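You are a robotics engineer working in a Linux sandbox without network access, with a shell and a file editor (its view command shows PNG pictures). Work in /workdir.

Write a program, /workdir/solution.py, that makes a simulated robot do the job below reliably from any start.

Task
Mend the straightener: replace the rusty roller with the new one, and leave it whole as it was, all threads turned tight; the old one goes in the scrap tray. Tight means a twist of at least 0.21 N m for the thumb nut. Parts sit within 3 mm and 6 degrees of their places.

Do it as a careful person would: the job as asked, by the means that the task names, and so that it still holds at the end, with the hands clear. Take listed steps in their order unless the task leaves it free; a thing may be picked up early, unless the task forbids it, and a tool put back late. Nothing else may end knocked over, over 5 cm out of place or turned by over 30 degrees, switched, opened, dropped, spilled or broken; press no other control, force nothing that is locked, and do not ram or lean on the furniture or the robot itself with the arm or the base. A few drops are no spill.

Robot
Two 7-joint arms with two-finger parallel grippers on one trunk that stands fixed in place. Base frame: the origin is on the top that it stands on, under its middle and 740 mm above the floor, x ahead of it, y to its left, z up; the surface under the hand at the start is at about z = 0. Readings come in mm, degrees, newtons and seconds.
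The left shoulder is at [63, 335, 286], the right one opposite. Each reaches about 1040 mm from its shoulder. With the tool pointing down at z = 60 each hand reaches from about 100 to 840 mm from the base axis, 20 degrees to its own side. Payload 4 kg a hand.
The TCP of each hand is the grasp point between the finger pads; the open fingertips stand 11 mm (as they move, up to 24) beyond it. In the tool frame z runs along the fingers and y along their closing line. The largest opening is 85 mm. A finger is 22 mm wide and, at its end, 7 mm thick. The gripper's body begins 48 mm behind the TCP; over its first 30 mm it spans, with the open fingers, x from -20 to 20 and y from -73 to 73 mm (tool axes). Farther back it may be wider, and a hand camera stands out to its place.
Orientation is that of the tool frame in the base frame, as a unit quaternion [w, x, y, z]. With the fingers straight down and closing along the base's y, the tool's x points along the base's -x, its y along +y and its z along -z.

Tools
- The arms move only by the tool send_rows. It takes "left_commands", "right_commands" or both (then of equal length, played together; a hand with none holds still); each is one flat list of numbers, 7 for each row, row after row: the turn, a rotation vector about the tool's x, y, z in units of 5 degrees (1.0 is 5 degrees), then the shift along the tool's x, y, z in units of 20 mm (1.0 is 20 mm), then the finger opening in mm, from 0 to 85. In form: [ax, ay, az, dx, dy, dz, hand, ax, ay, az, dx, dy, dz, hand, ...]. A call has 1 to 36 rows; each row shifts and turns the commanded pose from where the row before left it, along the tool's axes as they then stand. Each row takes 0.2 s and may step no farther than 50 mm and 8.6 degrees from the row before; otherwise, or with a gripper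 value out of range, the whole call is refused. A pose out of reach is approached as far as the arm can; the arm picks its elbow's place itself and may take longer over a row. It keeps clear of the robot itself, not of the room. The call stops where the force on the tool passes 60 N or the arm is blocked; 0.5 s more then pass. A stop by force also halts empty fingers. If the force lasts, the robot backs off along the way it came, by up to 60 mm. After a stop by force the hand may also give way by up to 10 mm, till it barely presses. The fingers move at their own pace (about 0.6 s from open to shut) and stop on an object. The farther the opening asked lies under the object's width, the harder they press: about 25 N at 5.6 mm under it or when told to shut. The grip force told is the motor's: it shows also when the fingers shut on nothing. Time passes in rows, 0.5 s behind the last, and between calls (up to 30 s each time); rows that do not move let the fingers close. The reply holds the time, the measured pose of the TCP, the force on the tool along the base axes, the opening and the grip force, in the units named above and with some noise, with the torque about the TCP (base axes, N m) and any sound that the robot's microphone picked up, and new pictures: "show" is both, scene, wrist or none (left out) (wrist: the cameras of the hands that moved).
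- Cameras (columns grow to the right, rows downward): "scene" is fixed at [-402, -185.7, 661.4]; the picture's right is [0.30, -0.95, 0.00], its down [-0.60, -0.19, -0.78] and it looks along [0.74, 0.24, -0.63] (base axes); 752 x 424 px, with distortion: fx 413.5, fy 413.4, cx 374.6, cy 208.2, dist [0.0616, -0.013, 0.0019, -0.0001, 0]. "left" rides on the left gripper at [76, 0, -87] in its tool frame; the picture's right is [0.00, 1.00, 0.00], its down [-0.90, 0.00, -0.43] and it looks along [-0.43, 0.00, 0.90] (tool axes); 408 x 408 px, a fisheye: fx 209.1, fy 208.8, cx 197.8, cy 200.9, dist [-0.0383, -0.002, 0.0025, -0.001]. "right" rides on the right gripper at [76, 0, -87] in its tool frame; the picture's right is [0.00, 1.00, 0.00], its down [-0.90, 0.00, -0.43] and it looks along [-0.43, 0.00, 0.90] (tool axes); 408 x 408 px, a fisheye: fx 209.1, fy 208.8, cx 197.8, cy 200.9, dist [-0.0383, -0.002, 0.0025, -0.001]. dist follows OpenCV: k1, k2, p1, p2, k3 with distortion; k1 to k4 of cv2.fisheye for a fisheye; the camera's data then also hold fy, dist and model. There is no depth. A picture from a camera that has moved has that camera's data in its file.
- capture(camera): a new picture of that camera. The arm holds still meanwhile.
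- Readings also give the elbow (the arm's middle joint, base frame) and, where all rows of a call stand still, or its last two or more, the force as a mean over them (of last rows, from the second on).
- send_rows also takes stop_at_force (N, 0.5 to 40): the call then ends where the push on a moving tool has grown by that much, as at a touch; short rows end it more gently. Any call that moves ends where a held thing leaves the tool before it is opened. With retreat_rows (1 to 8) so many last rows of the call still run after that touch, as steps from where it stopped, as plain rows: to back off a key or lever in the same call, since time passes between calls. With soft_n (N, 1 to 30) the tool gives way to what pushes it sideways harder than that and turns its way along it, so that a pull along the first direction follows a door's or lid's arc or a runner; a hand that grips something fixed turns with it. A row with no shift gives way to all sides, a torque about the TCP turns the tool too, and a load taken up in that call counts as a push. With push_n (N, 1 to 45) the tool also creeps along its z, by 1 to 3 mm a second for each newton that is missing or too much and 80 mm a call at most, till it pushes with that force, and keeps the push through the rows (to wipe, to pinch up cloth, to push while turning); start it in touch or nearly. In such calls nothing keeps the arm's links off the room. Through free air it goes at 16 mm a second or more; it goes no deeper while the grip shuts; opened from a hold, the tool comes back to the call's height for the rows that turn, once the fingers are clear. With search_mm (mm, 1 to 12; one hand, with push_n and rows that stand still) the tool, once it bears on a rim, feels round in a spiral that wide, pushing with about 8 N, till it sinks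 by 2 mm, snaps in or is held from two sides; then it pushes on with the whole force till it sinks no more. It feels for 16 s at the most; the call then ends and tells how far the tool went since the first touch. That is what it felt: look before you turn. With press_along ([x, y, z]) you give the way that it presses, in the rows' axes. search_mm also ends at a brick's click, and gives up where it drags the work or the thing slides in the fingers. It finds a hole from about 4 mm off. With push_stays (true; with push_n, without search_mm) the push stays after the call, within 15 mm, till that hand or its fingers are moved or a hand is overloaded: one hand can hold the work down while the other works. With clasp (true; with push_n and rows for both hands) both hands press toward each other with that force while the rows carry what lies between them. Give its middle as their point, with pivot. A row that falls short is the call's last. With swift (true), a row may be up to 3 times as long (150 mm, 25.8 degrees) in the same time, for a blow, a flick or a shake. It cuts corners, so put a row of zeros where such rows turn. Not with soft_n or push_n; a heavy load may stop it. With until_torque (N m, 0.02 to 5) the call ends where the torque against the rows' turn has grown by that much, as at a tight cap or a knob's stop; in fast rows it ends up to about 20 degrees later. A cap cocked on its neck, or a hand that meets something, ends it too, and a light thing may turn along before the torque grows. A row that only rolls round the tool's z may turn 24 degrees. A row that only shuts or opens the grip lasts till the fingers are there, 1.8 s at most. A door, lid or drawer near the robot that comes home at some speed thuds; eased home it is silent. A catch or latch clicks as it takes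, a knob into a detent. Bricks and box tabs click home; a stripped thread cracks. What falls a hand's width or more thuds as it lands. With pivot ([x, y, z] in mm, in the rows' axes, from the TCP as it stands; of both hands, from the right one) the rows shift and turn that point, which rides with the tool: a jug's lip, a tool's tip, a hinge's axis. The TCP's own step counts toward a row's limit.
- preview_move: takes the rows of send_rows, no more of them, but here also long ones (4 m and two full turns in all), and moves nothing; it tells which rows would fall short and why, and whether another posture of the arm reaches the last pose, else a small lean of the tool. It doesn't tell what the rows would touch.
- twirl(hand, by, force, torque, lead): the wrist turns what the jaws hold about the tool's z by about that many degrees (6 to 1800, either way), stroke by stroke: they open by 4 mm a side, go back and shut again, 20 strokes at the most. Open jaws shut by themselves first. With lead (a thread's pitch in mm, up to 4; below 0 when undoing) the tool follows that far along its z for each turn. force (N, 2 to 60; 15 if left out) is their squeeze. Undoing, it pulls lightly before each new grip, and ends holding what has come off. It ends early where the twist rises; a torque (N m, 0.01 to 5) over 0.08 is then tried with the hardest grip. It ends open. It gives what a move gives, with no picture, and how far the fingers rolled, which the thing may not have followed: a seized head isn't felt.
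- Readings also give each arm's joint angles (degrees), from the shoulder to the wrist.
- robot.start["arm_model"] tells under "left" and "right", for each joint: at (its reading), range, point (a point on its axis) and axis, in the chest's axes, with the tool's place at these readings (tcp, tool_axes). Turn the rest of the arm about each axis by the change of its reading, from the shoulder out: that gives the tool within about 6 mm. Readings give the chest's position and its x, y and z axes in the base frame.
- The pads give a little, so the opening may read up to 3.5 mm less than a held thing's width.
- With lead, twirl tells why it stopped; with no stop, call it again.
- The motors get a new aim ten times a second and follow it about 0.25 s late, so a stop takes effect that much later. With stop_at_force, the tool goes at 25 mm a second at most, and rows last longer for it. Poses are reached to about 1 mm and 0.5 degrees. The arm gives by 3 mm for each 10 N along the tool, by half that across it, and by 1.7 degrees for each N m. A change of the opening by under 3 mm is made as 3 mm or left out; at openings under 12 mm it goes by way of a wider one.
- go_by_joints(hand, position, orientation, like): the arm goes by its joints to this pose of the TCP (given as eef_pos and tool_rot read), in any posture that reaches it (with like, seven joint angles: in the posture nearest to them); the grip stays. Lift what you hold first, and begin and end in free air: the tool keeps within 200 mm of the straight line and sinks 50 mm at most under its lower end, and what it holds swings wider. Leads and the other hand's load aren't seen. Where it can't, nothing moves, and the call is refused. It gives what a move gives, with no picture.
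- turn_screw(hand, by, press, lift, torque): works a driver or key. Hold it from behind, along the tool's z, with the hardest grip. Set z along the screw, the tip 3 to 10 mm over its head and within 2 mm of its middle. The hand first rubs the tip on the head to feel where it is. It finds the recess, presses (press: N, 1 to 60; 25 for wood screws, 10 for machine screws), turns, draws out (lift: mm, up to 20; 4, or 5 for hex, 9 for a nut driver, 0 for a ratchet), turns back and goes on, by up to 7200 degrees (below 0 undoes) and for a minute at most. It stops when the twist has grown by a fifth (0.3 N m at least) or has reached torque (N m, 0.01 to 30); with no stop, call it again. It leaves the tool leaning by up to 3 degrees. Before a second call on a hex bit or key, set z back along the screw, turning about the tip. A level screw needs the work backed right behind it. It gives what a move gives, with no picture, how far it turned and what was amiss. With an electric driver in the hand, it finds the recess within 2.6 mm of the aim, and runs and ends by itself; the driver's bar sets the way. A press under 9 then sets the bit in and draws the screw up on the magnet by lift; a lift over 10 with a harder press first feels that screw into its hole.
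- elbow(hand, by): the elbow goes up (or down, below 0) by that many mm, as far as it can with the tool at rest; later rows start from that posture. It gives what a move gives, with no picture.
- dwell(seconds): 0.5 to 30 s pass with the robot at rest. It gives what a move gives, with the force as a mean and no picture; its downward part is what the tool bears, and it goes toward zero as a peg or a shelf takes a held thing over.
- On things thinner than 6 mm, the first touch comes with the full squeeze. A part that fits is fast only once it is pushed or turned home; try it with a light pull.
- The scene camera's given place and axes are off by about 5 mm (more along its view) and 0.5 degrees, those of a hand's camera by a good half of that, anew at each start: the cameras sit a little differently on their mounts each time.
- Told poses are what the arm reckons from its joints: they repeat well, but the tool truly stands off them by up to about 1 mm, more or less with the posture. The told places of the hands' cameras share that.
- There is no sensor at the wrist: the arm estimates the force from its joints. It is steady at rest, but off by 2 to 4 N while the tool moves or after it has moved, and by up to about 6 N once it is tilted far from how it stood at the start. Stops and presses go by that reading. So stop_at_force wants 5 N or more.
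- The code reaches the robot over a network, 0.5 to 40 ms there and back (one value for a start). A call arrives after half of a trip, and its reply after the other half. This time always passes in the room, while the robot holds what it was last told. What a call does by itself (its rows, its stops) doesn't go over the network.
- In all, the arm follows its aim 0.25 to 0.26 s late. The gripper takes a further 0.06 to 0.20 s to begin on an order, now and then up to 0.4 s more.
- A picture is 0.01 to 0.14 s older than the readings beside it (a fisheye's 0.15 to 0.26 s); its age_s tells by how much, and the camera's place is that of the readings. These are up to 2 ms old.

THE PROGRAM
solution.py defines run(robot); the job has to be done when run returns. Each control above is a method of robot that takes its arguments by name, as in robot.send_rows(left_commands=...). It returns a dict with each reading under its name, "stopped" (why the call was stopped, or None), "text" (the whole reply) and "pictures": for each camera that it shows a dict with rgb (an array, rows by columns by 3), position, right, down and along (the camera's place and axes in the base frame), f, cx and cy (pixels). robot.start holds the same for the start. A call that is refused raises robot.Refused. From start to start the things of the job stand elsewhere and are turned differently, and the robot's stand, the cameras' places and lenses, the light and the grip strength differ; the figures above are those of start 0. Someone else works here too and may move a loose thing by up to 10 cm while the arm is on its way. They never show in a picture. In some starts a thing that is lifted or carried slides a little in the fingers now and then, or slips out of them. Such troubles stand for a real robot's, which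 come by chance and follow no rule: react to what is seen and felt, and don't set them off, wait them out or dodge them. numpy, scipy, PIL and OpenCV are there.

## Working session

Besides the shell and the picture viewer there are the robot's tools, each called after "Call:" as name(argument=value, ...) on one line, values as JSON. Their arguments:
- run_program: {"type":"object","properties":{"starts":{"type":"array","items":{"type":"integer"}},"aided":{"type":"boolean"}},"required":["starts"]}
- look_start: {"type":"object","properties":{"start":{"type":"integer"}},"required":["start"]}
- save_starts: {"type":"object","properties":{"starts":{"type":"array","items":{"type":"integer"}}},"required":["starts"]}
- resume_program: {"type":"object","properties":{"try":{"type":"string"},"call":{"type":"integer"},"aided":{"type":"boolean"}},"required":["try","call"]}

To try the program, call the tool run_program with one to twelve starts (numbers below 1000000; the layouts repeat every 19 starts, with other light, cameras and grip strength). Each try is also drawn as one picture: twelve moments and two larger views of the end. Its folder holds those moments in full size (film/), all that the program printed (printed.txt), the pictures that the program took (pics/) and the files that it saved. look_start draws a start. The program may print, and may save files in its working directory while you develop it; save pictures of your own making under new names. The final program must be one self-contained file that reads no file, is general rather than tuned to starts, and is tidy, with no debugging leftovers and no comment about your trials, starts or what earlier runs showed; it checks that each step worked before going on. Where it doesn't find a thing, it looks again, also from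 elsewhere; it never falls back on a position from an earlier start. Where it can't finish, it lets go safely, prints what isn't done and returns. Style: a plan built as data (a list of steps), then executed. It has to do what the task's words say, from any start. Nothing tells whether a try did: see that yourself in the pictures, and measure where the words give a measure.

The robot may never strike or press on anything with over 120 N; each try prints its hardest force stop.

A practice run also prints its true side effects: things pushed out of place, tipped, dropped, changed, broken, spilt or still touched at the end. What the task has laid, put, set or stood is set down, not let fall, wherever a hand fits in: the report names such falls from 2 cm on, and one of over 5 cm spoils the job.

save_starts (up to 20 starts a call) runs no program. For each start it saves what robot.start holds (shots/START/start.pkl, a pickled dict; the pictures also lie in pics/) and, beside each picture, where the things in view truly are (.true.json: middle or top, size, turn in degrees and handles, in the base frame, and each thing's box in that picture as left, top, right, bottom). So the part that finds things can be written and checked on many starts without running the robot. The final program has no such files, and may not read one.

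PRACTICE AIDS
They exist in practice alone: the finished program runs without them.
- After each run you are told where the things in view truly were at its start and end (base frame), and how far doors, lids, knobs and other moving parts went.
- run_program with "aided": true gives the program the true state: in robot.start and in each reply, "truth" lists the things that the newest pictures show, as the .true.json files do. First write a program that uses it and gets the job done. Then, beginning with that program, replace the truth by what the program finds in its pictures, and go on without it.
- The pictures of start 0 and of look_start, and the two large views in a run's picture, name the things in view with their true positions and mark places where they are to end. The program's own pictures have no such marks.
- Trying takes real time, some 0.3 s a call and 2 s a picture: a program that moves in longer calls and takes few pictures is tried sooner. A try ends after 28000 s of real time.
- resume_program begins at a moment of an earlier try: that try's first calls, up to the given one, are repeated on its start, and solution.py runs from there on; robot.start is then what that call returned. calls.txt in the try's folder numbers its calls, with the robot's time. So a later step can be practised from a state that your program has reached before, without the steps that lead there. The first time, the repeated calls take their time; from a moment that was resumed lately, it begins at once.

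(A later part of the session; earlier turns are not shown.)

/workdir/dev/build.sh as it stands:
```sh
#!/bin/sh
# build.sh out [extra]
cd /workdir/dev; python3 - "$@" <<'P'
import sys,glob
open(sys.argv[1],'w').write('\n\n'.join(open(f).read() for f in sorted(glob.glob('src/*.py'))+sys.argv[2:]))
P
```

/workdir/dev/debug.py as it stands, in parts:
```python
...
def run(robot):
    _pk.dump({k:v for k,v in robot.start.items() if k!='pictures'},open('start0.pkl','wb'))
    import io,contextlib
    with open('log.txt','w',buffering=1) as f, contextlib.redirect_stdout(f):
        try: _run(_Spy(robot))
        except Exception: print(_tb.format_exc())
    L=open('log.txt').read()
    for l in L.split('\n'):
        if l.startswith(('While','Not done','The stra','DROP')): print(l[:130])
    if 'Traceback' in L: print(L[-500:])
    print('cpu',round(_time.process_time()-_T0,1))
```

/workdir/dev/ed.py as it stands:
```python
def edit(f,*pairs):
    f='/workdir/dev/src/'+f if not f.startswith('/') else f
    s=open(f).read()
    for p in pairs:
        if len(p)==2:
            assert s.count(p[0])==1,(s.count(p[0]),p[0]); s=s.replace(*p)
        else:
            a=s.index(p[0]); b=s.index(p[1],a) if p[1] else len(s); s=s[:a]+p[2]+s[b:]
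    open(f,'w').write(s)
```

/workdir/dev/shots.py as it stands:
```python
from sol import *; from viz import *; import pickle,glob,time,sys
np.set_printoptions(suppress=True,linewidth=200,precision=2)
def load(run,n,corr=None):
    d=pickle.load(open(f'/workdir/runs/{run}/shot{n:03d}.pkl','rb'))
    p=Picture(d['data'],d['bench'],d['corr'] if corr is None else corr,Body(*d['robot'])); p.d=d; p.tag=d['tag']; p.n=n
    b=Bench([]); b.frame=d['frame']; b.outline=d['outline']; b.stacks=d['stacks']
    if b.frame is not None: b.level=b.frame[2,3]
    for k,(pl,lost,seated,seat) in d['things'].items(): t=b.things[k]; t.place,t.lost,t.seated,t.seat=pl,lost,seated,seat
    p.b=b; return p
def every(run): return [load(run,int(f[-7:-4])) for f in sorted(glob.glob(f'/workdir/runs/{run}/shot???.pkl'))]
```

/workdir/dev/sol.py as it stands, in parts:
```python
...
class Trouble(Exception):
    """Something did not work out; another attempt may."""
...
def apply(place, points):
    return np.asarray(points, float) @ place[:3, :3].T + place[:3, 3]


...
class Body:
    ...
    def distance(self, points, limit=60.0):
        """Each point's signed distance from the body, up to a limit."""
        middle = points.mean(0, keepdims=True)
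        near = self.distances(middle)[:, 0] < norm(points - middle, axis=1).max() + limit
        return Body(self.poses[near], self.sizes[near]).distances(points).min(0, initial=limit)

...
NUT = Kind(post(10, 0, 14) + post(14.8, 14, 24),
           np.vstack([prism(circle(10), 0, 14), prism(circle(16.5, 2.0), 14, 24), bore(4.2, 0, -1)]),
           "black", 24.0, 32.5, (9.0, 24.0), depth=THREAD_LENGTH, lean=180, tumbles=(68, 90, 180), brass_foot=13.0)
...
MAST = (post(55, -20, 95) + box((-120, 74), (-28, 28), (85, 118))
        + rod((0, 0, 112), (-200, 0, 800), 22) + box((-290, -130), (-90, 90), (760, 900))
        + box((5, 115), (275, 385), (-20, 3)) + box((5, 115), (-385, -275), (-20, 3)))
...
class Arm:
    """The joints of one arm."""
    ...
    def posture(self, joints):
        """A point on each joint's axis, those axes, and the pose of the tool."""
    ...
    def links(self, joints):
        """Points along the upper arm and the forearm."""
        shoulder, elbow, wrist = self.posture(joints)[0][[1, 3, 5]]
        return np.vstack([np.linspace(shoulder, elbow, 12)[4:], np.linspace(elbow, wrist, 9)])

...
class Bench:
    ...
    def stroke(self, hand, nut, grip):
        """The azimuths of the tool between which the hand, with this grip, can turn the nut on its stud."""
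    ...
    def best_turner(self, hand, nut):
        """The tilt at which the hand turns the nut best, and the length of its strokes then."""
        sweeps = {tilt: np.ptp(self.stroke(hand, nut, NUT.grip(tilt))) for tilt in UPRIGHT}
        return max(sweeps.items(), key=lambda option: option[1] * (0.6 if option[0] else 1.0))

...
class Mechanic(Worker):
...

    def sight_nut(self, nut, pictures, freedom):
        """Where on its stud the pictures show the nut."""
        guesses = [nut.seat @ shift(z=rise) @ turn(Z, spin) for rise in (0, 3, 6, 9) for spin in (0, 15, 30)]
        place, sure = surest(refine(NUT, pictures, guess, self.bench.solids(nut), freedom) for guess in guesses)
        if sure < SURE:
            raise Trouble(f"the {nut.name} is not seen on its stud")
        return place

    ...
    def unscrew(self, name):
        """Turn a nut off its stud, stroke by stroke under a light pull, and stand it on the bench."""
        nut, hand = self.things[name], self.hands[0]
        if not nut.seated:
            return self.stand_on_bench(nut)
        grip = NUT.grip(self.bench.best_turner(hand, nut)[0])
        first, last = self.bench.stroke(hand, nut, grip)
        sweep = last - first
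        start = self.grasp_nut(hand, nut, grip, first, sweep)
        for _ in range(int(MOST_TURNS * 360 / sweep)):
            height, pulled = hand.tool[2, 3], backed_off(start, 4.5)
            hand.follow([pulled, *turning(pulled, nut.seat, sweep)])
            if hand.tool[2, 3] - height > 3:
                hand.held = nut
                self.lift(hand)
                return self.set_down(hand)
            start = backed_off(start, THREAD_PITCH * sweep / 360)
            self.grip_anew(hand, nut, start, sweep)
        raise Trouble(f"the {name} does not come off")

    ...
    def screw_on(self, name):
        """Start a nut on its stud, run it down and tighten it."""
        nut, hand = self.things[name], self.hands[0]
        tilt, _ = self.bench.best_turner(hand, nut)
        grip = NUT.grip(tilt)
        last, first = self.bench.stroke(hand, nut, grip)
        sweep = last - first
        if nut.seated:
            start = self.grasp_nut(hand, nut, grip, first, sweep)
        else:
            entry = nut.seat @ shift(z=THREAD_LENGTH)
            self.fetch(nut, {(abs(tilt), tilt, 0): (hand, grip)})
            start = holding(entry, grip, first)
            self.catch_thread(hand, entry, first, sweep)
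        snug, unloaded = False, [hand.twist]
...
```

```bash
cd /workdir/dev && sed -i "s#edit('src/#edit('#" e.py && python3 e.py && cat > e.py <<'E'
from ed import edit
edit('70_job.py',
("""        grip = NUT.grip(self.bench.best_turner(hand, nut)[0])
        first, last = self.bench.stroke(hand, nut, grip)
        sweep = last - first
        start = self.grasp_nut""","""        _, grip, first, last = self.plan_strokes(hand, nut)
        sweep = last - first
        start = self.grasp_nut"""),
("""        tilt, _ = self.bench.best_turner(hand, nut)
        grip = NUT.grip(tilt)
        last, first = self.bench.stroke(hand, nut, grip)
""","""        tilt, grip, last, first = self.plan_strokes(hand, nut)
"""),
("""    def sight_nut(self, nut, pictures, freedom):""",
'''    def plan_strokes(self, hand, nut):
        """The tilt and the grip with which to turn a nut, and the azimuths at the ends of a stroke."""
        tilt, sweep = self.bench.best_turner(hand, nut)
        if sweep < 20:
            raise Trouble(f"there is no room to turn the {nut.name}")
        return tilt, NUT.grip(tilt), *self.bench.stroke(hand, nut, NUT.grip(tilt))

    def sight_nut(self, nut, pictures, freedom):'''))
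E
python3 e.py && ./build.sh ../solution.py debug.py && ./build.sh sol.py && python3 -c "import sol" && grep -c inject ../solution.py; grep -h "    frame" ../runs/02[2-4]*/log.txt | cut -c1-200
```

```text
0
    frame [ 166.61 -143.99   -6.4 ] -100.7 err [0.61 0.01 0.1 ] tilt 0 [('l', 0, 200), ('l', -8, 75)]
    frame [ 216.51 -182.25   -2.6 ] -98.4 err [-0.49 -0.25  0.9 ] tilt 1 [('l', 0, 200), ('l', 0, 125)]
    frame [234.04  66.64  -8.8 ] -103.1 err [0.04 0.64 0.7 ] tilt 0 [('r', 0, 200), ('r', 0, 200)]
    frame [483.88  78.27  -9.4 ] -169.6 err [-0.12  0.27  0.1 ] tilt 0 [('l', 0, 200), ('l', 0, 200)]
    frame [205.78  13.61  -9.3 ] -104.3 err [-0.22  0.61  0.2 ] tilt 0 [('r', 0, 200), ('r', 0, 200)]
    frame [459.07 -12.74  -5.9 ] 177.2 err [ 0.07  0.26 -0.4 ] tilt 0 [('r', 0, 200), ('r', 0, 200)]
    frame [ 314.47 -158.31   -3.2 ] -90.8 err [-0.53  0.69  0.3 ] tilt 0/0 [('l', 0, 200), ('l', 0, 200)]
    frame [244.16 104.57  -7.5 ] -104.3 err [-0.84  0.57 -0.  ] tilt 0/0 [('r', 0, 200), ('r', 0, 200)]
    frame [268.45  69.69  -8.1 ] -131.3 err [-0.55  0.69  0.4 ] tilt 0/1 [('r', 0, 200), ('r', 0, 200)]
    frame [224.67  -5.72  -5.2 ] -75.3 err [0.67 0.28 0.3 ] tilt 0/0 [('l', 0, 200), ('l', 0, 200)]
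    frame [337.06 117.17  -9.3 ] -141.9 err [0.06 0.17 0.2 ] tilt 0/0 [('r', 0, 200), ('r', 0, 200)]
    frame [335.92 200.79  -5.4 ] -143.5 err [ 0.92 -0.21  0.1 ] tilt 0/0 [('r', 0, 200), ('r', 0, 200)]
```

Call:
run_program(starts=[3,9,10,11,12,14,15,16,17,18], aided=true)

```text
start 3: the program ran to its end; ended at 1102 s after 429 calls; force stops 0; side effects: none; picture: runs/025_start3/film.png
truly, at the start (base frame, mm): roller middle [249.0, -112.0, 32.0], turned -98.0 degrees; roller middle [238.0, -185.0, 32.0], turned -98.0 degrees; roller middle [228.0, -259.0, 32.0], turned -98.0 degrees; roller middle [116.0, -260.0, 12.0], turned -12.0 degrees; roller middle [190.0, -216.0, 32.0], turned -98.0 degrees; bridge plate middle [217.0, -182.0, 74.0], turned -98.0 degrees; black washer middle [212.0, -68.0, 67.0], turned -98.0 degrees; black washer middle [179.0, -290.0, 67.0], turned -98.0 degrees; thumb nut middle [211.0, -68.0, 85.0], turned 6.0 degrees; thumb nut middle [179.0, -290.0, 84.0], turned 39.0 degrees; rusty roller middle [200.0, -142.0, 32.0], turned -98.0 degrees; scrap top [217.0, 104.0, 1.0], turned -127.0 degrees; leaflet middle [519.0, -313.0, 130.0], turned -103.0 degrees
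truly, at the end (base frame, mm): roller middle [200.0, -143.0, 32.0], turned -134.0 degrees; roller middle [190.0, -216.0, 32.0], turned -98.0 degrees; bridge plate middle [216.0, -183.0, 74.0], turned -99.0 degrees; black washer middle [211.0, -68.0, 67.0], turned -97.0 degrees; black washer middle [179.0, -290.0, 67.0], turned -91.0 degrees; thumb nut middle [211.0, -68.0, 84.0], turned -20.0 degrees; thumb nut middle [179.0, -290.0, 84.0], turned -26.0 degrees; rusty roller middle [220.0, 103.0, 16.0], turned -56.0 degrees; scrap top [217.0, 104.0, 1.0], turned -127.0 degrees
The straightener is mended.
cpu 34.3

start 9: the program ran to its end; ended at 1162 s after 411 calls; force stops 0; side effects: none; picture: runs/025_start9/film.png
truly, at the start (base frame, mm): roller middle [334.0, 111.0, 27.0], turned -131.0 degrees; roller middle [285.0, 55.0, 27.0], turned -131.0 degrees; roller middle [236.0, 0.0, 27.0], turned -131.0 degrees; roller middle [75.0, -69.0, 7.0], turned -12.0 degrees; roller middle [228.0, 56.0, 27.0], turned -131.0 degrees; bridge plate middle [269.0, 69.0, 68.0], turned -131.0 degrees; black washer middle [326.0, 168.0, 62.0], turned -131.0 degrees; black washer middle [178.0, 0.0, 62.0], turned -131.0 degrees; thumb nut middle [326.0, 168.0, 79.0], turned -17.0 degrees; thumb nut middle [178.0, 0.0, 79.0], turned -32.0 degrees; rusty roller middle [277.0, 112.0, 27.0], turned -131.0 degrees; scrap top [523.0, 135.0, -4.0], turned -151.0 degrees; leaflet middle [443.0, -240.0, 124.0], turned -130.0 degrees; scrap tray middle [523.0, 135.0, 9.0], turned -151.0 degrees
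truly, at the end (base frame, mm): roller middle [334.0, 111.0, 27.0], turned -131.0 degrees; roller middle [285.0, 55.0, 27.0], turned -131.0 degrees; roller middle [236.0, 0.0, 27.0], turned -131.0 degrees; roller middle [277.0, 112.0, 27.0], turned 73.0 degrees; roller middle [228.0, 56.0, 27.0], turned -131.0 degrees; bridge plate middle [269.0, 70.0, 69.0], turned -131.0 degrees; black washer middle [326.0, 169.0, 62.0], turned -133.0 degrees; black washer middle [178.0, 1.0, 62.0], turned -130.0 degrees; thumb nut middle [326.0, 168.0, 78.0], turned -29.0 degrees; thumb nut middle [178.0, 0.0, 78.0], turned -177.0 degrees; rusty roller middle [521.0, 136.0, 11.0], turned -136.0 degrees; scrap top [523.0, 135.0, -4.0], turned -151.0 degrees; leaflet middle [443.0, -240.0, 124.0], turned -130.0 degrees
The straightener is mended.
cpu 38.4

start 10: the program ran to its end; ended at 1049 s after 401 calls; force stops 0; side effects: none; picture: runs/025_start10/film.png
truly, at the start (base frame, mm): roller middle [337.0, -159.0, 31.0], turned -91.0 degrees; roller middle [336.0, -233.0, 31.0], turned -91.0 degrees; roller middle [148.0, -140.0, 11.0], turned -83.0 degrees; roller middle [292.0, -196.0, 31.0], turned -91.0 degrees; bridge plate middle [315.0, -159.0, 73.0], turned -91.0 degrees; black washer middle [294.0, -47.0, 67.0], turned -91.0 degrees; black washer middle [291.0, -271.0, 67.0], turned -91.0 degrees; thumb nut middle [294.0, -47.0, 83.0], turned -91.0 degrees; thumb nut middle [291.0, -271.0, 85.0], turned -168.0 degrees; rusty roller middle [293.0, -122.0, 31.0], turned -91.0 degrees; scrap top [426.0, 212.0, 0.0], turned -120.0 degrees; leaflet middle [611.0, -122.0, 129.0], turned -95.0 degrees; scrap tray middle [426.0, 212.0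, 14.0], turned -120.0 degrees
truly, at the end (base frame, mm): roller middle [338.0, -85.0, 31.0], turned -91.0 degrees; roller middle [337.0, -159.0, 31.0], turned -91.0 degrees; roller middle [336.0, -233.0, 31.0], turned -91.0 degrees; roller middle [293.0, -121.0, 31.0], turned -100.0 degrees; roller middle [292.0, -196.0, 31.0], turned -91.0 degrees; bridge plate middle [314.0, -159.0, 73.0], turned -91.0 degrees; black washer middle [294.0, -46.0, 67.0], turned -88.0 degrees; black washer middle [291.0, -271.0, 67.0], turned -90.0 degrees; thumb nut middle [294.0, -47.0, 83.0], turned -76.0 degrees; thumb nut middle [291.0, -271.0, 83.0], turned -43.0 degrees; rusty roller middle [423.0, 213.0, 15.0], turned -14.0 degrees; scrap top [426.0, 212.0, 0.0], turned -120.0 degrees
While trying to put the first washer back: the fingers missed the first washer
The straightener is mended.
cpu 37.6

start 11: the program ran to its end; ended at 1185 s after 470 calls; force stops 0; side effects: none; picture: runs/025_start11/film.png
truly, at the start (base frame, mm): roller middle [285.0, 170.0, 27.0], turned -105.0 degrees; roller middle [266.0, 98.0, 27.0], turned -105.0 degrees; roller middle [247.0, 27.0, 27.0], turned -105.0 degrees; roller middle [111.0, 18.0, 7.0], turned 75.0 degrees; roller middle [214.0, 73.0, 27.0], turned -105.0 degrees; bridge plate middle [245.0, 104.0, 69.0], turned -105.0 degrees; black washer middle [252.0, 218.0, 63.0], turned -105.0 degrees; black washer middle [195.0, 1.0, 63.0], turned -105.0 degrees; thumb nut middle [252.0, 218.0, 79.0], turned -105.0 degrees; thumb nut middle [195.0, 1.0, 80.0], turned 4.0 degrees; rusty roller middle [233.0, 145.0, 27.0], turned -105.0 degrees; scrap top [353.0, 371.0, -4.0], turned -101.0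 degrees; leaflet middle [506.0, 9.0, 125.0], turned -86.0 degrees; scrap tray middle [353.0, 371.0, 10.0], turned -101.0 degrees
truly, at the end (base frame, mm): roller middle [285.0, 170.0, 27.0], turned -105.0 degrees; roller middle [266.0, 98.0, 27.0], turned -105.0 degrees; roller middle [247.0, 27.0, 27.0], turned -105.0 degrees; roller middle [232.0, 145.0, 27.0], turned 146.0 degrees; roller middle [214.0, 73.0, 27.0], turned -105.0 degrees; bridge plate middle [245.0, 104.0, 69.0], turned -105.0 degrees; black washer middle [251.0, 217.0, 63.0], turned -107.0 degrees; black washer middle [194.0, 1.0, 63.0], turned -48.0 degrees; thumb nut middle [252.0, 218.0, 79.0], turned -94.0 degrees; thumb nut middle [195.0, 1.0, 79.0], turned -18.0 degrees; rusty roller middle [351.0, 372.0, 11.0], turned 82.0 degrees; scrap top [353.0, 371.0, -4.0], turned -101.0 degrees
While trying to put the second washer back: the second washer slipped out of the fingers
The straightener is mended.
cpu 38.7

start 12: the program ran to its end; ended at 1184 s after 440 calls; force stops 0; side effects: none; picture: runs/025_start12/film.png
truly, at the start (base frame, mm): roller middle [227.0, 72.0, 30.0], turned -75.0 degrees; roller middle [246.0, 0.0, 30.0], turned -75.0 degrees; roller middle [265.0, -72.0, 30.0], turned -75.0 degrees; roller middle [99.0, -215.0, 10.0], turned -155.0 degrees; roller middle [213.0, -47.0, 30.0], turned -75.0 degrees; bridge plate middle [224.0, -6.0, 71.0], turned -75.0 degrees; black washer middle [175.0, 97.0, 65.0], turned -75.0 degrees; black washer middle [232.0, -120.0, 65.0], turned -75.0 degrees; thumb nut middle [175.0, 97.0, 81.0], turned -75.0 degrees; thumb nut middle [232.0, -120.0, 81.0], turned -75.0 degrees; rusty roller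 middle [194.0, 25.0, 30.0], turned -75.0 degrees; scrap top [255.0, 354.0, -1.0], turned -60.0 degrees; leaflet middle [481.0, 52.0, 127.0], turned -79.0 degrees; scrap tray middle [255.0, 354.0, 12.0], turned -60.0 degrees
truly, at the end (base frame, mm): roller middle [227.0, 72.0, 30.0], turned -75.0 degrees; roller middle [246.0, 0.0, 30.0], turned -75.0 degrees; roller middle [265.0, -72.0, 30.0], turned -75.0 degrees; roller middle [194.0, 25.0, 30.0], turned 93.0 degrees; roller middle [213.0, -47.0, 30.0], turned -75.0 degrees; bridge plate middle [224.0, -6.0, 71.0], turned -75.0 degrees; black washer middle [174.0, 98.0, 65.0], turned -62.0 degrees; black washer middle [232.0, -119.0, 65.0], turned 61.0 degrees; thumb nut middle [175.0, 97.0, 81.0], turned -47.0 degrees; thumb nut middle [232.0, -120.0, 81.0], turned -56.0 degrees; rusty roller middle [248.0, 358.0, 14.0], turned -105.0 degrees; scrap top [255.0, 354.0, -1.0], turned -60.0 degrees
The straightener is mended.
cpu 35.0

start 14: the program ran to its end; ended at 1140 s after 458 calls; force stops 0; side effects: none; picture: runs/025_start14/film.png
truly, at the start (base frame, mm): roller middle [409.0, 145.0, 26.0], turned -142.0 degrees; roller middle [351.0, 100.0, 26.0], turned -142.0 degrees; roller middle [293.0, 54.0, 26.0], turned -142.0 degrees; roller middle [197.0, -63.0, 6.0], turned -114.0 degrees; bronze collar middle [353.0, 157.0, 45.0], turned -142.0 degrees; roller middle [295.0, 111.0, 26.0], turned -142.0 degrees; bronze collar middle [295.0, 111.0, 45.0], turned -142.0 degrees; bridge plate middle [337.0, 117.0, 67.0], turned -142.0 degrees; black washer middle [412.0, 203.0, 61.0], turned -142.0 degrees; black washer middle [236.0, 65.0, 61.0], turned -142.0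 degrees; thumb nut middle [412.0, 203.0, 78.0], turned -159.0 degrees; thumb nut middle [236.0, 65.0, 77.0], turned -142.0 degrees; rusty roller middle [353.0, 157.0, 26.0], turned -142.0 degrees; scrap top [580.0, 290.0, -5.0], turned -139.0 degrees; leaflet middle [550.0, -42.0, 123.0], turned -139.0 degrees; scrap tray middle [580.0, 290.0, 8.0], turned -139.0 degrees
truly, at the end (base frame, mm): roller middle [353.0, 157.0, 26.0], turned -133.0 degrees; bronze collar middle [353.0, 157.0, 45.0], turned -145.0 degrees; roller middle [295.0, 111.0, 26.0], turned -142.0 degrees; bronze collar middle [295.0, 111.0, 45.0], turned -142.0 degrees; bridge plate middle [337.0, 117.0, 67.0], turned -142.0 degrees; black washer middle [412.0, 204.0, 61.0], turned -140.0 degrees; black washer middle [235.0, 65.0, 61.0], turned -143.0 degrees; thumb nut middle [412.0, 203.0, 77.0], turned 11.0 degrees; thumb nut middle [236.0, 65.0, 77.0], turned -113.0 degrees; rusty roller middle [581.0, 288.0, 10.0], turned -95.0 degrees; scrap top [580.0, 290.0, -5.0], turned -139.0 degrees
While trying to take the hands clear: the right arm fell short of its aim
While trying to take the hands clear: the right arm fell short of its aim
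While trying to take the hands clear: the right arm fell short of its aim
While trying to take the hands clear: the right arm finds no place to wait
While trying to take the hands clear: the right arm finds no place to wait
While trying to take the hands clear: the right arm finds no place to wait
Not done: take the hands clear
cpu 39.8

start 15: the program ran to its end; ended at 1138 s after 445 calls; force stops 0; side effects: none; picture: runs/025_start15/film.png
truly, at the start (base frame, mm): roller middle [408.0, 228.0, 29.0], turned -143.0 degrees; roller middle [348.0, 184.0, 29.0], turned -143.0 degrees; roller middle [289.0, 140.0, 29.0], turned -143.0 degrees; roller middle [103.0, 92.0, 9.0], turned 153.0 degrees; roller middle [292.0, 197.0, 29.0], turned -143.0 degrees; bridge plate middle [335.0, 201.0, 71.0], turned -143.0 degrees; black washer middle [412.0, 286.0, 64.0], turned -143.0 degrees; black washer middle [232.0, 152.0, 64.0], turned -143.0 degrees; thumb nut middle [412.0, 286.0, 80.0], turned -143.0 degrees; thumb nut middle [232.0, 152.0, 82.0], turned 53.0 degrees; rusty roller middle [352.0, 241.0, 29.0], turned -143.0 degrees; scrap top [612.0, 426.0, -2.0], turned -139.0 degrees; leaflet middle [476.0, 38.0, 127.0], turned -127.0 degrees
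truly, at the end (base frame, mm): roller middle [408.0, 228.0, 29.0], turned -143.0 degrees; bronze collar middle [408.0, 228.0, 48.0], turned -143.0 degrees; roller middle [348.0, 184.0, 29.0], turned -143.0 degrees; bronze collar middle [348.0, 184.0, 48.0], turned -143.0 degrees; roller middle [289.0, 140.0, 29.0], turned -143.0 degrees; bronze collar middle [289.0, 140.0, 48.0], turned -143.0 degrees; roller middle [352.0, 241.0, 29.0], turned 103.0 degrees; roller middle [292.0, 197.0, 29.0], turned -143.0 degrees; bridge plate middle [335.0, 202.0, 71.0], turned -143.0 degrees; black washer middle [413.0, 286.0, 64.0], turned -143.0 degrees; black washer middle [232.0, 153.0, 64.0], turned -53.0 degrees; thumb nut middle [412.0, 286.0, 80.0], turned -134.0 degrees; thumb nut middle [232.0, 152.0, 80.0], turned 22.0 degrees; rusty roller middle [612.0, 426.0, 13.0], turned -169.0 degrees; scrap top [612.0, 426.0, -2.0], turned -139.0 degrees
While trying to take the hands clear: the right arm fell short of its aim
While trying to take the hands clear: the right arm fell short of its aim
While trying to take the hands clear: the right arm fell short of its aim
While trying to take the hands clear: the right arm fell short of its aim
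While trying to take the hands clear: the right arm fell short of its aim
The straightener is mended.
cpu 33.0

start 16: the program ran to its end; ended at 1131 s after 452 calls; force stops 0; side effects: none; picture: runs/025_start16/film.png
truly, at the start (base frame, mm): roller middle [181.0, 24.0, 32.0], turned -39.0 degrees; roller middle [239.0, -22.0, 32.0], turned -39.0 degrees; roller middle [296.0, -68.0, 32.0], turned -39.0 degrees; roller middle [104.0, -119.0, 12.0], turned 179.0 degrees; roller middle [240.0, -79.0, 32.0], turned -39.0 degrees; bridge plate middle [225.0, -39.0, 74.0], turned -39.0 degrees; black washer middle [124.0, 14.0, 67.0], turned -39.0 degrees; black washer middle [299.0, -126.0, 67.0], turned -39.0 degrees; thumb nut middle [124.0, 14.0, 84.0], turned -37.0 degrees; thumb nut middle [299.0, -126.0, 83.0], turned -39.0 degrees; rusty roller middle [182.0, -33.0, 32.0], turned -39.0 degrees; scrap top [24.0, 189.0, 1.0], turned -40.0 degrees; leaflet middle [424.0, 106.0, 129.0], turned -57.0 degrees
truly, at the end (base frame, mm): roller middle [181.0, 24.0, 32.0], turned -39.0 degrees; roller middle [239.0, -22.0, 32.0], turned -39.0 degrees; roller middle [296.0, -68.0, 32.0], turned -39.0 degrees; roller middle [182.0, -33.0, 32.0], turned -133.0 degrees; roller middle [240.0, -79.0, 32.0], turned -39.0 degrees; bridge plate middle [225.0, -40.0, 73.0], turned -39.0 degrees; black washer middle [123.0, 13.0, 67.0], turned -41.0 degrees; black washer middle [299.0, -126.0, 67.0], turned -44.0 degrees; thumb nut middle [124.0, 14.0, 83.0], turned 5.0 degrees; thumb nut middle [299.0, -126.0, 83.0], turned -21.0 degrees; rusty roller middle [23.0, 191.0, 16.0], turned 50.0 degrees; scrap top [24.0, 189.0, 1.0], turned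 -40.0 degrees; leaflet middle [424.0, 106.0, 129.0], turned -57.0 degrees
While trying to fit the new roller: the right arm fell short of its aim
The straightener is mended.
cpu 37.0

start 17: the program ran to its end; ended at 1097 s after 401 calls; force stops 0; side effects: none; picture: runs/025_start17/film.png
truly, at the start (base frame, mm): roller middle [470.0, 83.0, 34.0], turned -168.0 degrees; roller middle [397.0, 68.0, 34.0], turned -168.0 degrees; roller middle [325.0, 53.0, 34.0], turned -168.0 degrees; roller middle [387.0, 204.0, 14.0], turned 104.0 degrees; roller middle [352.0, 104.0, 34.0], turned -168.0 degrees; bridge plate middle [393.0, 89.0, 76.0], turned -168.0 degrees; thumb nut middle [498.0, 134.0, 85.0], turned -168.0 degrees; thumb nut middle [279.0, 88.0, 87.0], turned -127.0 degrees; rusty roller middle [425.0, 118.0, 34.0], turned -168.0 degrees; scrap top [673.0, 170.0, 3.0], turned -136.0 degrees; leaflet middle [402.0, -151.0, 131.0], turned 175.0 degrees
truly, at the end (base frame, mm): roller middle [470.0, 83.0, 34.0], turned -168.0 degrees; bronze collar middle [470.0, 83.0, 53.0], turned -168.0 degrees; roller middle [397.0, 68.0, 34.0], turned -168.0 degrees; bronze collar middle [397.0, 68.0, 53.0], turned -168.0 degrees; roller middle [325.0, 53.0, 34.0], turned -168.0 degrees; bronze collar middle [325.0, 53.0, 53.0], turned -168.0 degrees; roller middle [425.0, 119.0, 34.0], turned 57.0 degrees; bronze collar middle [425.0, 119.0, 53.0], turned -168.0 degrees; roller middle [352.0, 104.0, 34.0], turned -168.0 degrees; bridge plate middle [393.0, 90.0, 76.0], turned -168.0 degrees; black washer middle [498.0, 134.0, 69.0], turned -140.0 degrees; thumb nut middle [498.0, 134.0, 85.0], turned 102.0 degrees; thumb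 nut middle [279.0, 88.0, 85.0], turned -148.0 degrees; rusty roller middle [680.0, 173.0, 18.0], turned 165.0 degrees; scrap top [673.0, 170.0, 3.0], turned -136.0 degrees; leaflet middle [402.0, -151.0, 131.0], turned 175.0 degrees
The straightener is mended.
cpu 32.3

start 18: the program ran to its end; ended at 1032 s after 397 calls; force stops 0; side effects: none; picture: runs/025_start18/film.png
truly, at the start (base frame, mm): roller middle [314.0, -59.0, 31.0], turned -89.0 degrees; roller middle [315.0, -133.0, 31.0], turned -89.0 degrees; roller middle [316.0, -207.0, 31.0], turned -89.0 degrees; roller middle [227.0, -353.0, 11.0], turned 55.0 degrees; roller middle [271.0, -170.0, 31.0], turned -89.0 degrees; bridge plate middle [293.0, -133.0, 73.0], turned -89.0 degrees; black washer middle [270.0, -21.0, 66.0], turned -89.0 degrees; black washer middle [272.0, -245.0, 66.0], turned -89.0 degrees; thumb nut middle [270.0, -21.0, 83.0], turned -89.0 degrees; thumb nut middle [272.0, -245.0, 85.0], turned -145.0 degrees; rusty roller middle [271.0, -96.0, 31.0], turned -89.0 degrees; scrap top [442.0, 201.0, 0.0], turned -54.0 degrees; leaflet middle [591.0, -204.0, 129.0], turned -96.0 degrees; scrap tray middle [442.0, 201.0, 14.0], turned -54.0 degrees
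truly, at the end (base frame, mm): roller middle [314.0, -59.0, 31.0], turned -89.0 degrees; roller middle [315.0, -133.0, 31.0], turned -89.0 degrees; roller middle [316.0, -207.0, 31.0], turned -89.0 degrees; roller middle [271.0, -96.0, 31.0], turned 48.0 degrees; roller middle [271.0, -170.0, 31.0], turned -89.0 degrees; bronze collar middle [271.0, -170.0, 51.0], turned -89.0 degrees; bridge plate middle [293.0, -134.0, 73.0], turned -89.0 degrees; black washer middle [270.0, -21.0, 66.0], turned -44.0 degrees; black washer middle [272.0, -245.0, 66.0], turned -90.0 degrees; thumb nut middle [270.0, -21.0, 83.0], turned -74.0 degrees; thumb nut middle [272.0, -245.0, 83.0], turned -12.0 degrees; rusty roller middle [440.0, 199.0, 15.0], turned -24.0 degrees
While trying to put the first washer back: the fingers missed the first washer
The straightener is mended.
cpu 34.7
```

```bash
cd /workdir/runs && grep -B4 -A1 "While trying" 025_start14/log.txt | cut -c1-420 | head -40; echo; echo ======16; grep -B6 -A6 "While trying" 025_start16/log.txt | cut -c1-420 | head -40
```

```text
   REFUSED go_by_joints it found no way there; nothing moved [-95.  94. 500.] [109.  14.   0.  55.  -2. 101.  11.]
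  #423 1109.9 r go go<park [-51.5, 125.1, 452.2] [0.4, 1.3, -1.2] -0.12 46.0 [98, 17, -8, 61, 2, 94, 16] 
   REFUSED go_by_joints it found no way there; nothing moved [-95.  94. 500.] [109.  14.   0.  55.  -2. 101.  11.]
  #424 1110.8 r se move<go [-77.8, 106.2, 480.6] [-0.2, 1.6, -1.1] 0.22 46.0 [100, 15, -10, 58, 2, 98, 12] {'right hand out of reach, approached as far as the arm can': "row 2 (row 2: the arm would meet the robot's body; short by 4.0 mm and 0.0 degrees)"}
While trying to take the hands clear: the right arm fell short of its aim
  #425 1113.1 r go go<reach [-77.4, 106.1, 260.3] [0.2, 0.3, -0.5] 0.07 46.0 [105, 22, -3, 87, 1, 70, -3] 
--
   REFUSED go_by_joints it found no way there; nothing moved [-95.  94. 500.] [109.  14.   0.  55.  -2. 101.  11.]
  #430 1118.0 r go go<park [-95.0, 103.9, 471.5] [-0.8, 1.5, -2.5] 0.02 46.0 [103, 16, -8, 59, 1, 97, 7] 
   REFUSED go_by_joints it found no way there; nothing moved [-95.  94. 500.] [109.  14.   0.  55.  -2. 101.  11.]
  #431 1118.8 r se move<go [-95.1, 103.0, 473.4] [-0.6, 1.6, -2.8] 0.03 46.0 [103, 16, -8, 58, 1, 97, 7] {'right hand out of reach, approached as far as the arm can': "row 1 (row 1: the arm would meet the robot's body; short by 12.0 mm and 1.0 degrees)"}
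While trying to take the hands clear: the right arm fell short of its aim
  #432 1120.2 r go go<reach [-50.1, 102.9, 410.3] [-1.7, 1.4, -0.7] 0.27 46.0 [102, 19, -2, 65, 1, 97, 0] 
--
   REFUSED go_by_joints it found no way there; nothing moved [-95.  94. 500.] [109.  14.   0.  55.  -2. 101.  11.]
  #440 1131.8 r go go<park [-103.6, 90.5, 455.9] [-0.5, 1.6, -2.0] -0.12 46.0 [90, 23, -41, 56, 18, 104, -4] 
   REFUSED go_by_joints it found no way there; nothing moved [-95.  94. 500.] [109.  14.   0.  55.  -2. 101.  11.]
  #441 1132.5 r se move<go [-103.1, 91.5, 460.1] [-0.2, 0.5, -2.0] -0.12 46.0 [89, 23, -42, 55, 17, 104, -4] {'right hand out of reach, approached as far as the arm can': "row 1 (row 1: the arm would meet the robot's body; short by 18.0 mm and 3.0 degrees)"}
While trying to take the hands clear: the right arm fell short of its aim
  #442 1133.8 l go go<park [406.6, 529.6, 500.1] [0.4, 0.5, -2.1] 0.01 54.3 [-25, 7, 6, 65, -1, 99, 1] 
While trying to take the hands clear: the right arm finds no place to wait
  #443 1136.8 l go go<park [406.6, 529.6, 500.2] [0.3, 0.4, -2.1] 0.02 54.3 [-25, 7, 6, 65, -1, 99, 1] 
While trying to take the hands clear: the right arm finds no place to wait
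  #444 1139.9 l go go<park [406.6, 529.6, 500.2] [0.4, 0.5, -2.1] 0.02 54.3 [-25, 7, 6, 65, -1, 99, 1] 
While trying to take the hands clear: the right arm finds no place to wait
STEP free the hands

======16
   REFUSED go_by_joints it found no way there; nothing moved [-95.  94. 500.] [109.  14.   0.  55.  -2. 101.  11.]
  #231 570.5 r go go<park [-76.0, 153.6, 404.5] [0.2, -0.1, -2.4] 0.03 54.4 [102, 21, -5, 63, 1, 89, 18] 
   REFUSED go_by_joints it found no way there; nothing moved [-95.  94. 500.] [109.  14.   0.  55.  -2. 101.  11.]
  #232 571.5 r go go<park [-86.9, 126.3, 453.6] [0.4, -1.2, -0.8] -0.09 54.4 [103, 18, -6, 59, 1, 95, 14] 
   REFUSED go_by_joints it found no way there; nothing moved [-95.  94. 500.] [109.  14.   0.  55.  -2. 101.  11.]
  #233 572.2 r se move<go [-89.0, 117.7, 466.3] [0.9, 0.2, -1.7] -0.18 54.4 [104, 17, -6, 58, 1, 96, 12] {'right hand out of reach, approached as far as the arm can': "row 1 (row 1: the arm would meet the robot's body; short by 13.0 mm and 1.0 degrees)"}
While trying to fit the new roller: the right arm fell short of its aim
  #234 574.2 r go go<reach [-89.3, 117.8, 267.2] [-0.4, 1.1, 0.3] -0.14 54.4 [106, 24, -3, 83, 1, 72, -4] 
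  shot 35 right recover<attempt<attempt<run
  #237 584.3 r go go<park [407.0, -530.0, 500.5] [-0.4, -1.2, -1.5] -0.11 54.4 [-27, 7, 4, 64, -1, 99, 1] 
  #238 587.8 l go go<reach [107.1, -116.3, 97.9] [0.4, -0.5, 1.0] 0.08 53.5 [83, 34, -1, 103, 1, 43, 4] 
  shot 36 left approach<take<fetch<fit
    near steel moved [-2.89 -3.22  0.  ] sure 0.76
```

```bash
cd /workdir/runs && for s in 10 18 11; do echo ===== $s; grep -B9 -A22 "While trying" 025_start$s/log.txt | grep -v "^  #.* \(move\|go\)<" | cut -c1-220 | head -40; done
```

```text
===== 10
  #255 584.1 l se set_opening<take [314.4, -157.7, 138.6] [-1.7, -2.8, -0.4] 0.03 39.3 [61, 41, -2, 78, 1, 60, 27] 
  shot 43 left approach<take<fetch<fit
    near black moved [0.18 0.03 0.  ] sure 0.97
    sight first washer True [256.88  24.18  -3.1 ] err [-0.12  0.18  0.4 ] tilt 0/0
  #261 592.8 l se feel<grasp [256.3, 24.1, 21.8] [-1.1, -0.9, 3.1] 0.1 39.3 [58, 36, 1, 122, -1, 21, -13] 
  #262 593.6 l se set_opening<grasp [256.6, 24.1, 21.8] [-1.3, 0.1, 2.2] 0.08 16.4 [58, 36, 1, 122, -1, 22, -13] 
While trying to put the first washer back: the fingers missed the first washer
  shot 44 left recover<attempt<attempt<run
    search first washer True [44] (array([322.64,  75.41,   0.  ]), 0) sure 0.81 cpu 0.8
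  shot 45 left look_round<examine<find<recover
  shot 46 left look_round<examine<find<recover
    search first washer True [45, 46] (array([322.9,  75.7,   0. ]), 0) sure 0.90 cpu 0.2
    askew [322.57  75.59  -3.91] 1 0.92
    found first washer [322.9  75.7  -3.1] err [-0.1  0.7  0.4] tilt 0/0
  #273 614.9 l se set_opening<take [322.1, 75.7, 91.6] [-0.6, -0.8, 1.8] 0.14 38.0 [45, 27, 1, 119, -1, 34, -74] 
  shot 47 left approach<take<fetch<fit
    near black moved [ 0.32 -0.43  0.  ] sure 0.94
    sight first washer True [323.21  75.28  -3.1 ] err [0.21 0.28 0.4 ] tilt 0/0
  #278 624.0 l se feel<grasp [322.9, 75.2, 21.0] [-0.6, -0.9, 1.5] 0.24 38.0 [43, 37, -1, 122, 2, 22, -2] 
  #279 625.1 l se set_opening<grasp [322.9, 75.2, 21.1] [-0.7, -0.9, 1.7] 0.25 23.9 [43, 37, -1, 122, 2, 22, -2] 
  #280 627.4 l se lift<take [323.2, 75.3, 63.5] [-2.0, -0.3, -1.0] -0.01 23.9 [43, 31, -2, 120, 2, 29, -2] 
===== 18
  #250 584.7 l se set_opening<take [293.0, -132.9, 138.3] [1.2, -0.2, -0.7] -0.14 39.2 [62, 38, -2, 86, 2, 57, 25] 
  shot 43 left approach<take<fetch<fit
    near black moved [ 0.07 -0.    0.  ] sure 0.79
    sight first washer True [368.77  39.55  -3.7 ] err [ 0.77 -0.45 -0.2 ] tilt 0/0
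  #256 595.6 l se feel<grasp [368.3, 39.5, 21.1] [1.1, 1.6, 0.8] 0.21 39.2 [43, 40, 0, 111, -1, 28, -57] 
  #257 596.7 l se set_opening<grasp [368.2, 39.6, 21.0] [1.1, 1.6, 0.7] 0.21 16.3 [43, 40, 0, 111, -1, 28, -57] 
While trying to put the first washer back: the fingers missed the first washer
  shot 44 left recover<attempt<attempt<run
    search first washer True [44] (array([411.3 , -34.38,   0.  ]), 0) sure 0.84 cpu 0.9
  shot 45 left look_round<examine<find<recover
  shot 46 left look_round<examine<find<recover
    search first washer True [45, 46] (array([410.89, -35.11,   0.  ]), 0) sure 0.94 cpu 0.2
    askew [411.06 -34.67  -4.69] 1 0.97
    found first washer [410.89 -35.11  -3.7 ] err [-0.11 -1.11 -0.2 ] tilt 0/0
  #268 620.5 l se set_opening<take [411.4, -34.1, 91.3] [-1.8, -0.5, -0.6] 0.01 38.5 [46, 40, 1, 92, -1, 48, -74] 
  shot 47 left approach<take<fetch<fit
    near black moved [0.56 0.02 0.  ] sure 0.97
    sight first washer True [411.45 -35.09  -3.7 ] err [ 0.45 -1.09 -0.2 ] tilt 0/0
  #273 628.8 l se feel<grasp [411.5, -35.3, 20.8] [0.1, -0.3, 1.3] 0.06 38.5 [45, 47, -1, 94, 1, 40, -17] 
  #274 629.9 l se set_opening<grasp [411.4, -35.3, 20.7] [0.1, -0.3, 1.5] 0.05 23.3 [45, 47, -1, 94, 1, 40, -17] 
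  #275 632.3 l se lift<take [411.9, -35.5, 62.8] [0.0, -0.5, -2.6] -0.03 23.3 [45, 43, -1, 92, 1, 45, -17] 
===== 11
  shot 49 right approach<take<fetch<fit
    near black moved [0.01 0.26 0.  ] sure 0.91
    sight second washer True [328.49  48.23  -7.4 ] err [0.49 0.23 0.1 ] tilt 0/0
  #299 705.6 r se feel<grasp [328.7, 48.2, 17.2] [1.2, 0.6, 1.6] -0.1 38.4 [54, 44, 0, 103, 0, 33, -55] 
  #300 707.2 r se set_opening<grasp [328.7, 48.3, 17.4] [1.3, 0.6, 1.7] -0.1 23.0 [54, 44, 0, 103, 0, 33, -55] 
  #301 709.5 r se lift<take [329.0, 48.4, 59.3] [1.6, -0.5, -1.3] -0.19 23.0 [54, 39, 0, 102, 0, 39, -55] 
While trying to put the second washer back: the second washer slipped out of the fingers
  shot 50 right recover<attempt<attempt<run
    search second washer True [50] (array([297.3 ,  50.76,   0.  ]), 0) sure 0.77 cpu 0.9
  shot 51 right look_round<examine<find<recover
  shot 52 right look_round<examine<find<recover
    search second washer True [51, 52] (array([297.83,  49.97,   0.  ]), 0) sure 0.59 cpu 0.5
    askew [297.11  50.13  -8.58] 3 0.78
    found second washer [297.83  49.97  -7.4 ] err [-0.17 -0.03  0.1 ] tilt 0/180
  #317 739.3 r se set_opening<take [297.6, 50.8, 87.7] [1.5, 0.5, 0.6] 0.03 38.1 [58, 35, 1, 104, -1, 42, -74] 
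  shot 53 right approach<take<fetch<fit
    near black moved [-0.  -0.1  0. ] sure 0.48
    sight second washer True [297.83  49.88  -7.4 ] err [-0.17 -0.12  0.1 ] tilt 0/180
    near black moved [-0. -0.  0.] sure 0.48
```

```bash
cd /workdir/dev && grep -h "robot's body" ../runs/*/log.txt | cut -c1-250 | awk '{print}' | sed 's/approached as far as the arm can//' | cut -c1-230 | head -30; cat > t.py <<'E'
import pickle,re,glob,numpy as np
from sol import *
np.set_printoptions(suppress=True,precision=0,linewidth=200)
for f in sorted(glob.glob('../runs/025*/log.txt')):
    st=pickle.load(open(f.replace('log.txt','start0.pkl'),'rb'))
    for l in open(f):
        if "robot's body" in l:
            j=np.array(eval(re.findall(r'\[[-\d, ]+\]',l)[0]),float)
            a=Arm(st,'right' if ' r se' in l else 'left')
            P,A,T=a.posture(j)
            print(f[8:19],'elbow',P[3],'w1',P[4],'w2',P[5],'w3',P[6],'tcp',T[:3,3],'mast',MAST.distance(a.links(j),300).min().round(), MAST.distance(apply(T,np.outer([0,-70,-125,-215,-309],Z)),300))
E
python3 t.py; python3 show.py size=470 025_start11 53 49
```

```text
  #279 612.7 r se move<go [-42.1, 46.0, 499.7] [2.0, -0.6, -0.5] -0.06 54.4 [97, 6, -8, 66, 0, 99, 5] {'right hand out of reach, ': "row 2 (row 2: the arm would meet the robot's body; short by 5.0 mm and 0.0 degrees)"}
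  #424 1110.8 r se move<go [-77.8, 106.2, 480.6] [-0.2, 1.6, -1.1] 0.22 46.0 [100, 15, -10, 58, 2, 98, 12] {'right hand out of reach, ': "row 2 (row 2: the arm would meet the robot's body; short by 4.0 mm and 0.0 degre
  #431 1118.8 r se move<go [-95.1, 103.0, 473.4] [-0.6, 1.6, -2.8] 0.03 46.0 [103, 16, -8, 58, 1, 97, 7] {'right hand out of reach, ': "row 1 (row 1: the arm would meet the robot's body; short by 12.0 mm and 1.0 degree
  #441 1132.5 r se move<go [-103.1, 91.5, 460.1] [-0.2, 0.5, -2.0] -0.12 46.0 [89, 23, -42, 55, 17, 104, -4] {'right hand out of reach, ': "row 1 (row 1: the arm would meet the robot's body; short by 18.0 mm and 3.0 de
  #393 1096.3 r se move<go [-79.9, 109.2, 482.0] [0.7, 1.2, -1.6] 0.03 46.5 [101, 16, -9, 56, 2, 99, 12] {'right hand out of reach, ': "row 2 (row 2: the arm would meet the robot's body; short by 7.0 mm and 0.0 degrees
  #400 1105.1 r se move<go [-96.4, 105.2, 473.1] [0.2, 1.6, -1.2] 0.07 46.5 [105, 16, -5, 58, 0, 97, 8] {'right hand out of reach, ': "row 1 (row 1: the arm would meet the robot's body; short by 8.0 mm and 0.0 degrees)
  #407 1112.6 r se move<go [-97.6, 103.5, 471.6] [-0.1, 0.2, -1.6] 0.12 46.5 [104, 16, -8, 58, 1, 97, 7] {'right hand out of reach, ': "row 1 (row 1: the arm would meet the robot's body; short by 15.0 mm and 1.0 degree
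  #417 1127.4 r se move<go [-112.9, 82.1, 451.0] [0.5, -0.1, -1.4] 0.05 46.5 [89, 26, -51, 55, 24, 108, -8] {'right hand out of reach, ': "row 1 (row 1: the arm would meet the robot's body; short by 10.0 mm and 2.0 deg
  #421 1132.3 r se move<go [-79.4, 104.7, 471.3] [0.3, 1.6, -2.7] 0.11 46.5 [97, 20, -21, 53, 9, 104, 8] {'right hand out of reach, ': "row 1 (row 1: the arm would meet the robot's body; short by 11.0 mm and 2.0 degree
  #233 572.2 r se move<go [-89.0, 117.7, 466.3] [0.9, 0.2, -1.7] -0.18 54.4 [104, 17, -6, 58, 1, 96, 12] {'right hand out of reach, ': "row 1 (row 1: the arm would meet the robot's body; short by 13.0 mm and 1.0 degree
025_start14 elbow [  46. -223.  693.] w1 [-24. -37. 755.] w2 [-57.  59. 786.] w3 [-68.  84. 621.] tcp [-76. 105. 480.] mast 73.0 [87. 86. 90. 95. 73.]
025_start14 elbow [  39. -217.  691.] w1 [-35. -31. 749.] w2 [-71.  65. 778.] w3 [-83.  88. 613.] tcp [-94. 108. 473.] mast 59.0 [87. 82. 84. 91. 59.]
025_start14 elbow [  70. -170.  675.] w1 [-47.  -8. 737.] w2 [-103.   76.  768.] w3 [-105.   85.  601.] tcp [-107.   92.  459.] mast 27.0 [70. 67. 69. 77. 27.]
025_start15 elbow [  43. -216.  691.] w1 [-27. -31. 756.] w2 [-59.  64. 789.] w3 [-70.  89. 624.] tcp [-79. 110. 483.] mast 71.0 [91. 90. 93. 91. 70.]
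025_start15 elbow [  35. -217.  691.] w1 [-37. -30. 748.] w2 [-71.  65. 778.] w3 [-84.  89. 612.] tcp [-95. 109. 472.] mast 59.0 [87. 83. 83. 91. 58.]
025_start15 elbow [  37. -217.  691.] w1 [-41. -33. 749.] w2 [-77.  62. 778.] w3 [-91.  86. 613.] tcp [-102.  106.  473.] mast 53.0 [84. 78. 78. 87. 53.]
025_start15 elbow [  71. -150.  666.] w1 [-63.  -3. 729.] w2 [-130.   73.  759.] w3 [-121.   76.  592.] tcp [-113.   79.  450.] mast 1.0 [58. 56. 56. 61.  1.]
025_start15 elbow [  48. -189.  682.] w1 [-40. -11. 748.] w2 [-81.  80. 780.] w3 [-83.  93. 614.] tcp [-83. 104. 472.] mast 49.0 [84. 84. 88. 88. 48.]
025_start16 elbow [  36. -210.  689.] w1 [-37. -22. 743.] w2 [-71.  74. 770.] w3 [-82.  98. 605.] tcp [-91. 119. 465.] mast 59.0 [97. 92. 92. 98. 59.]
```

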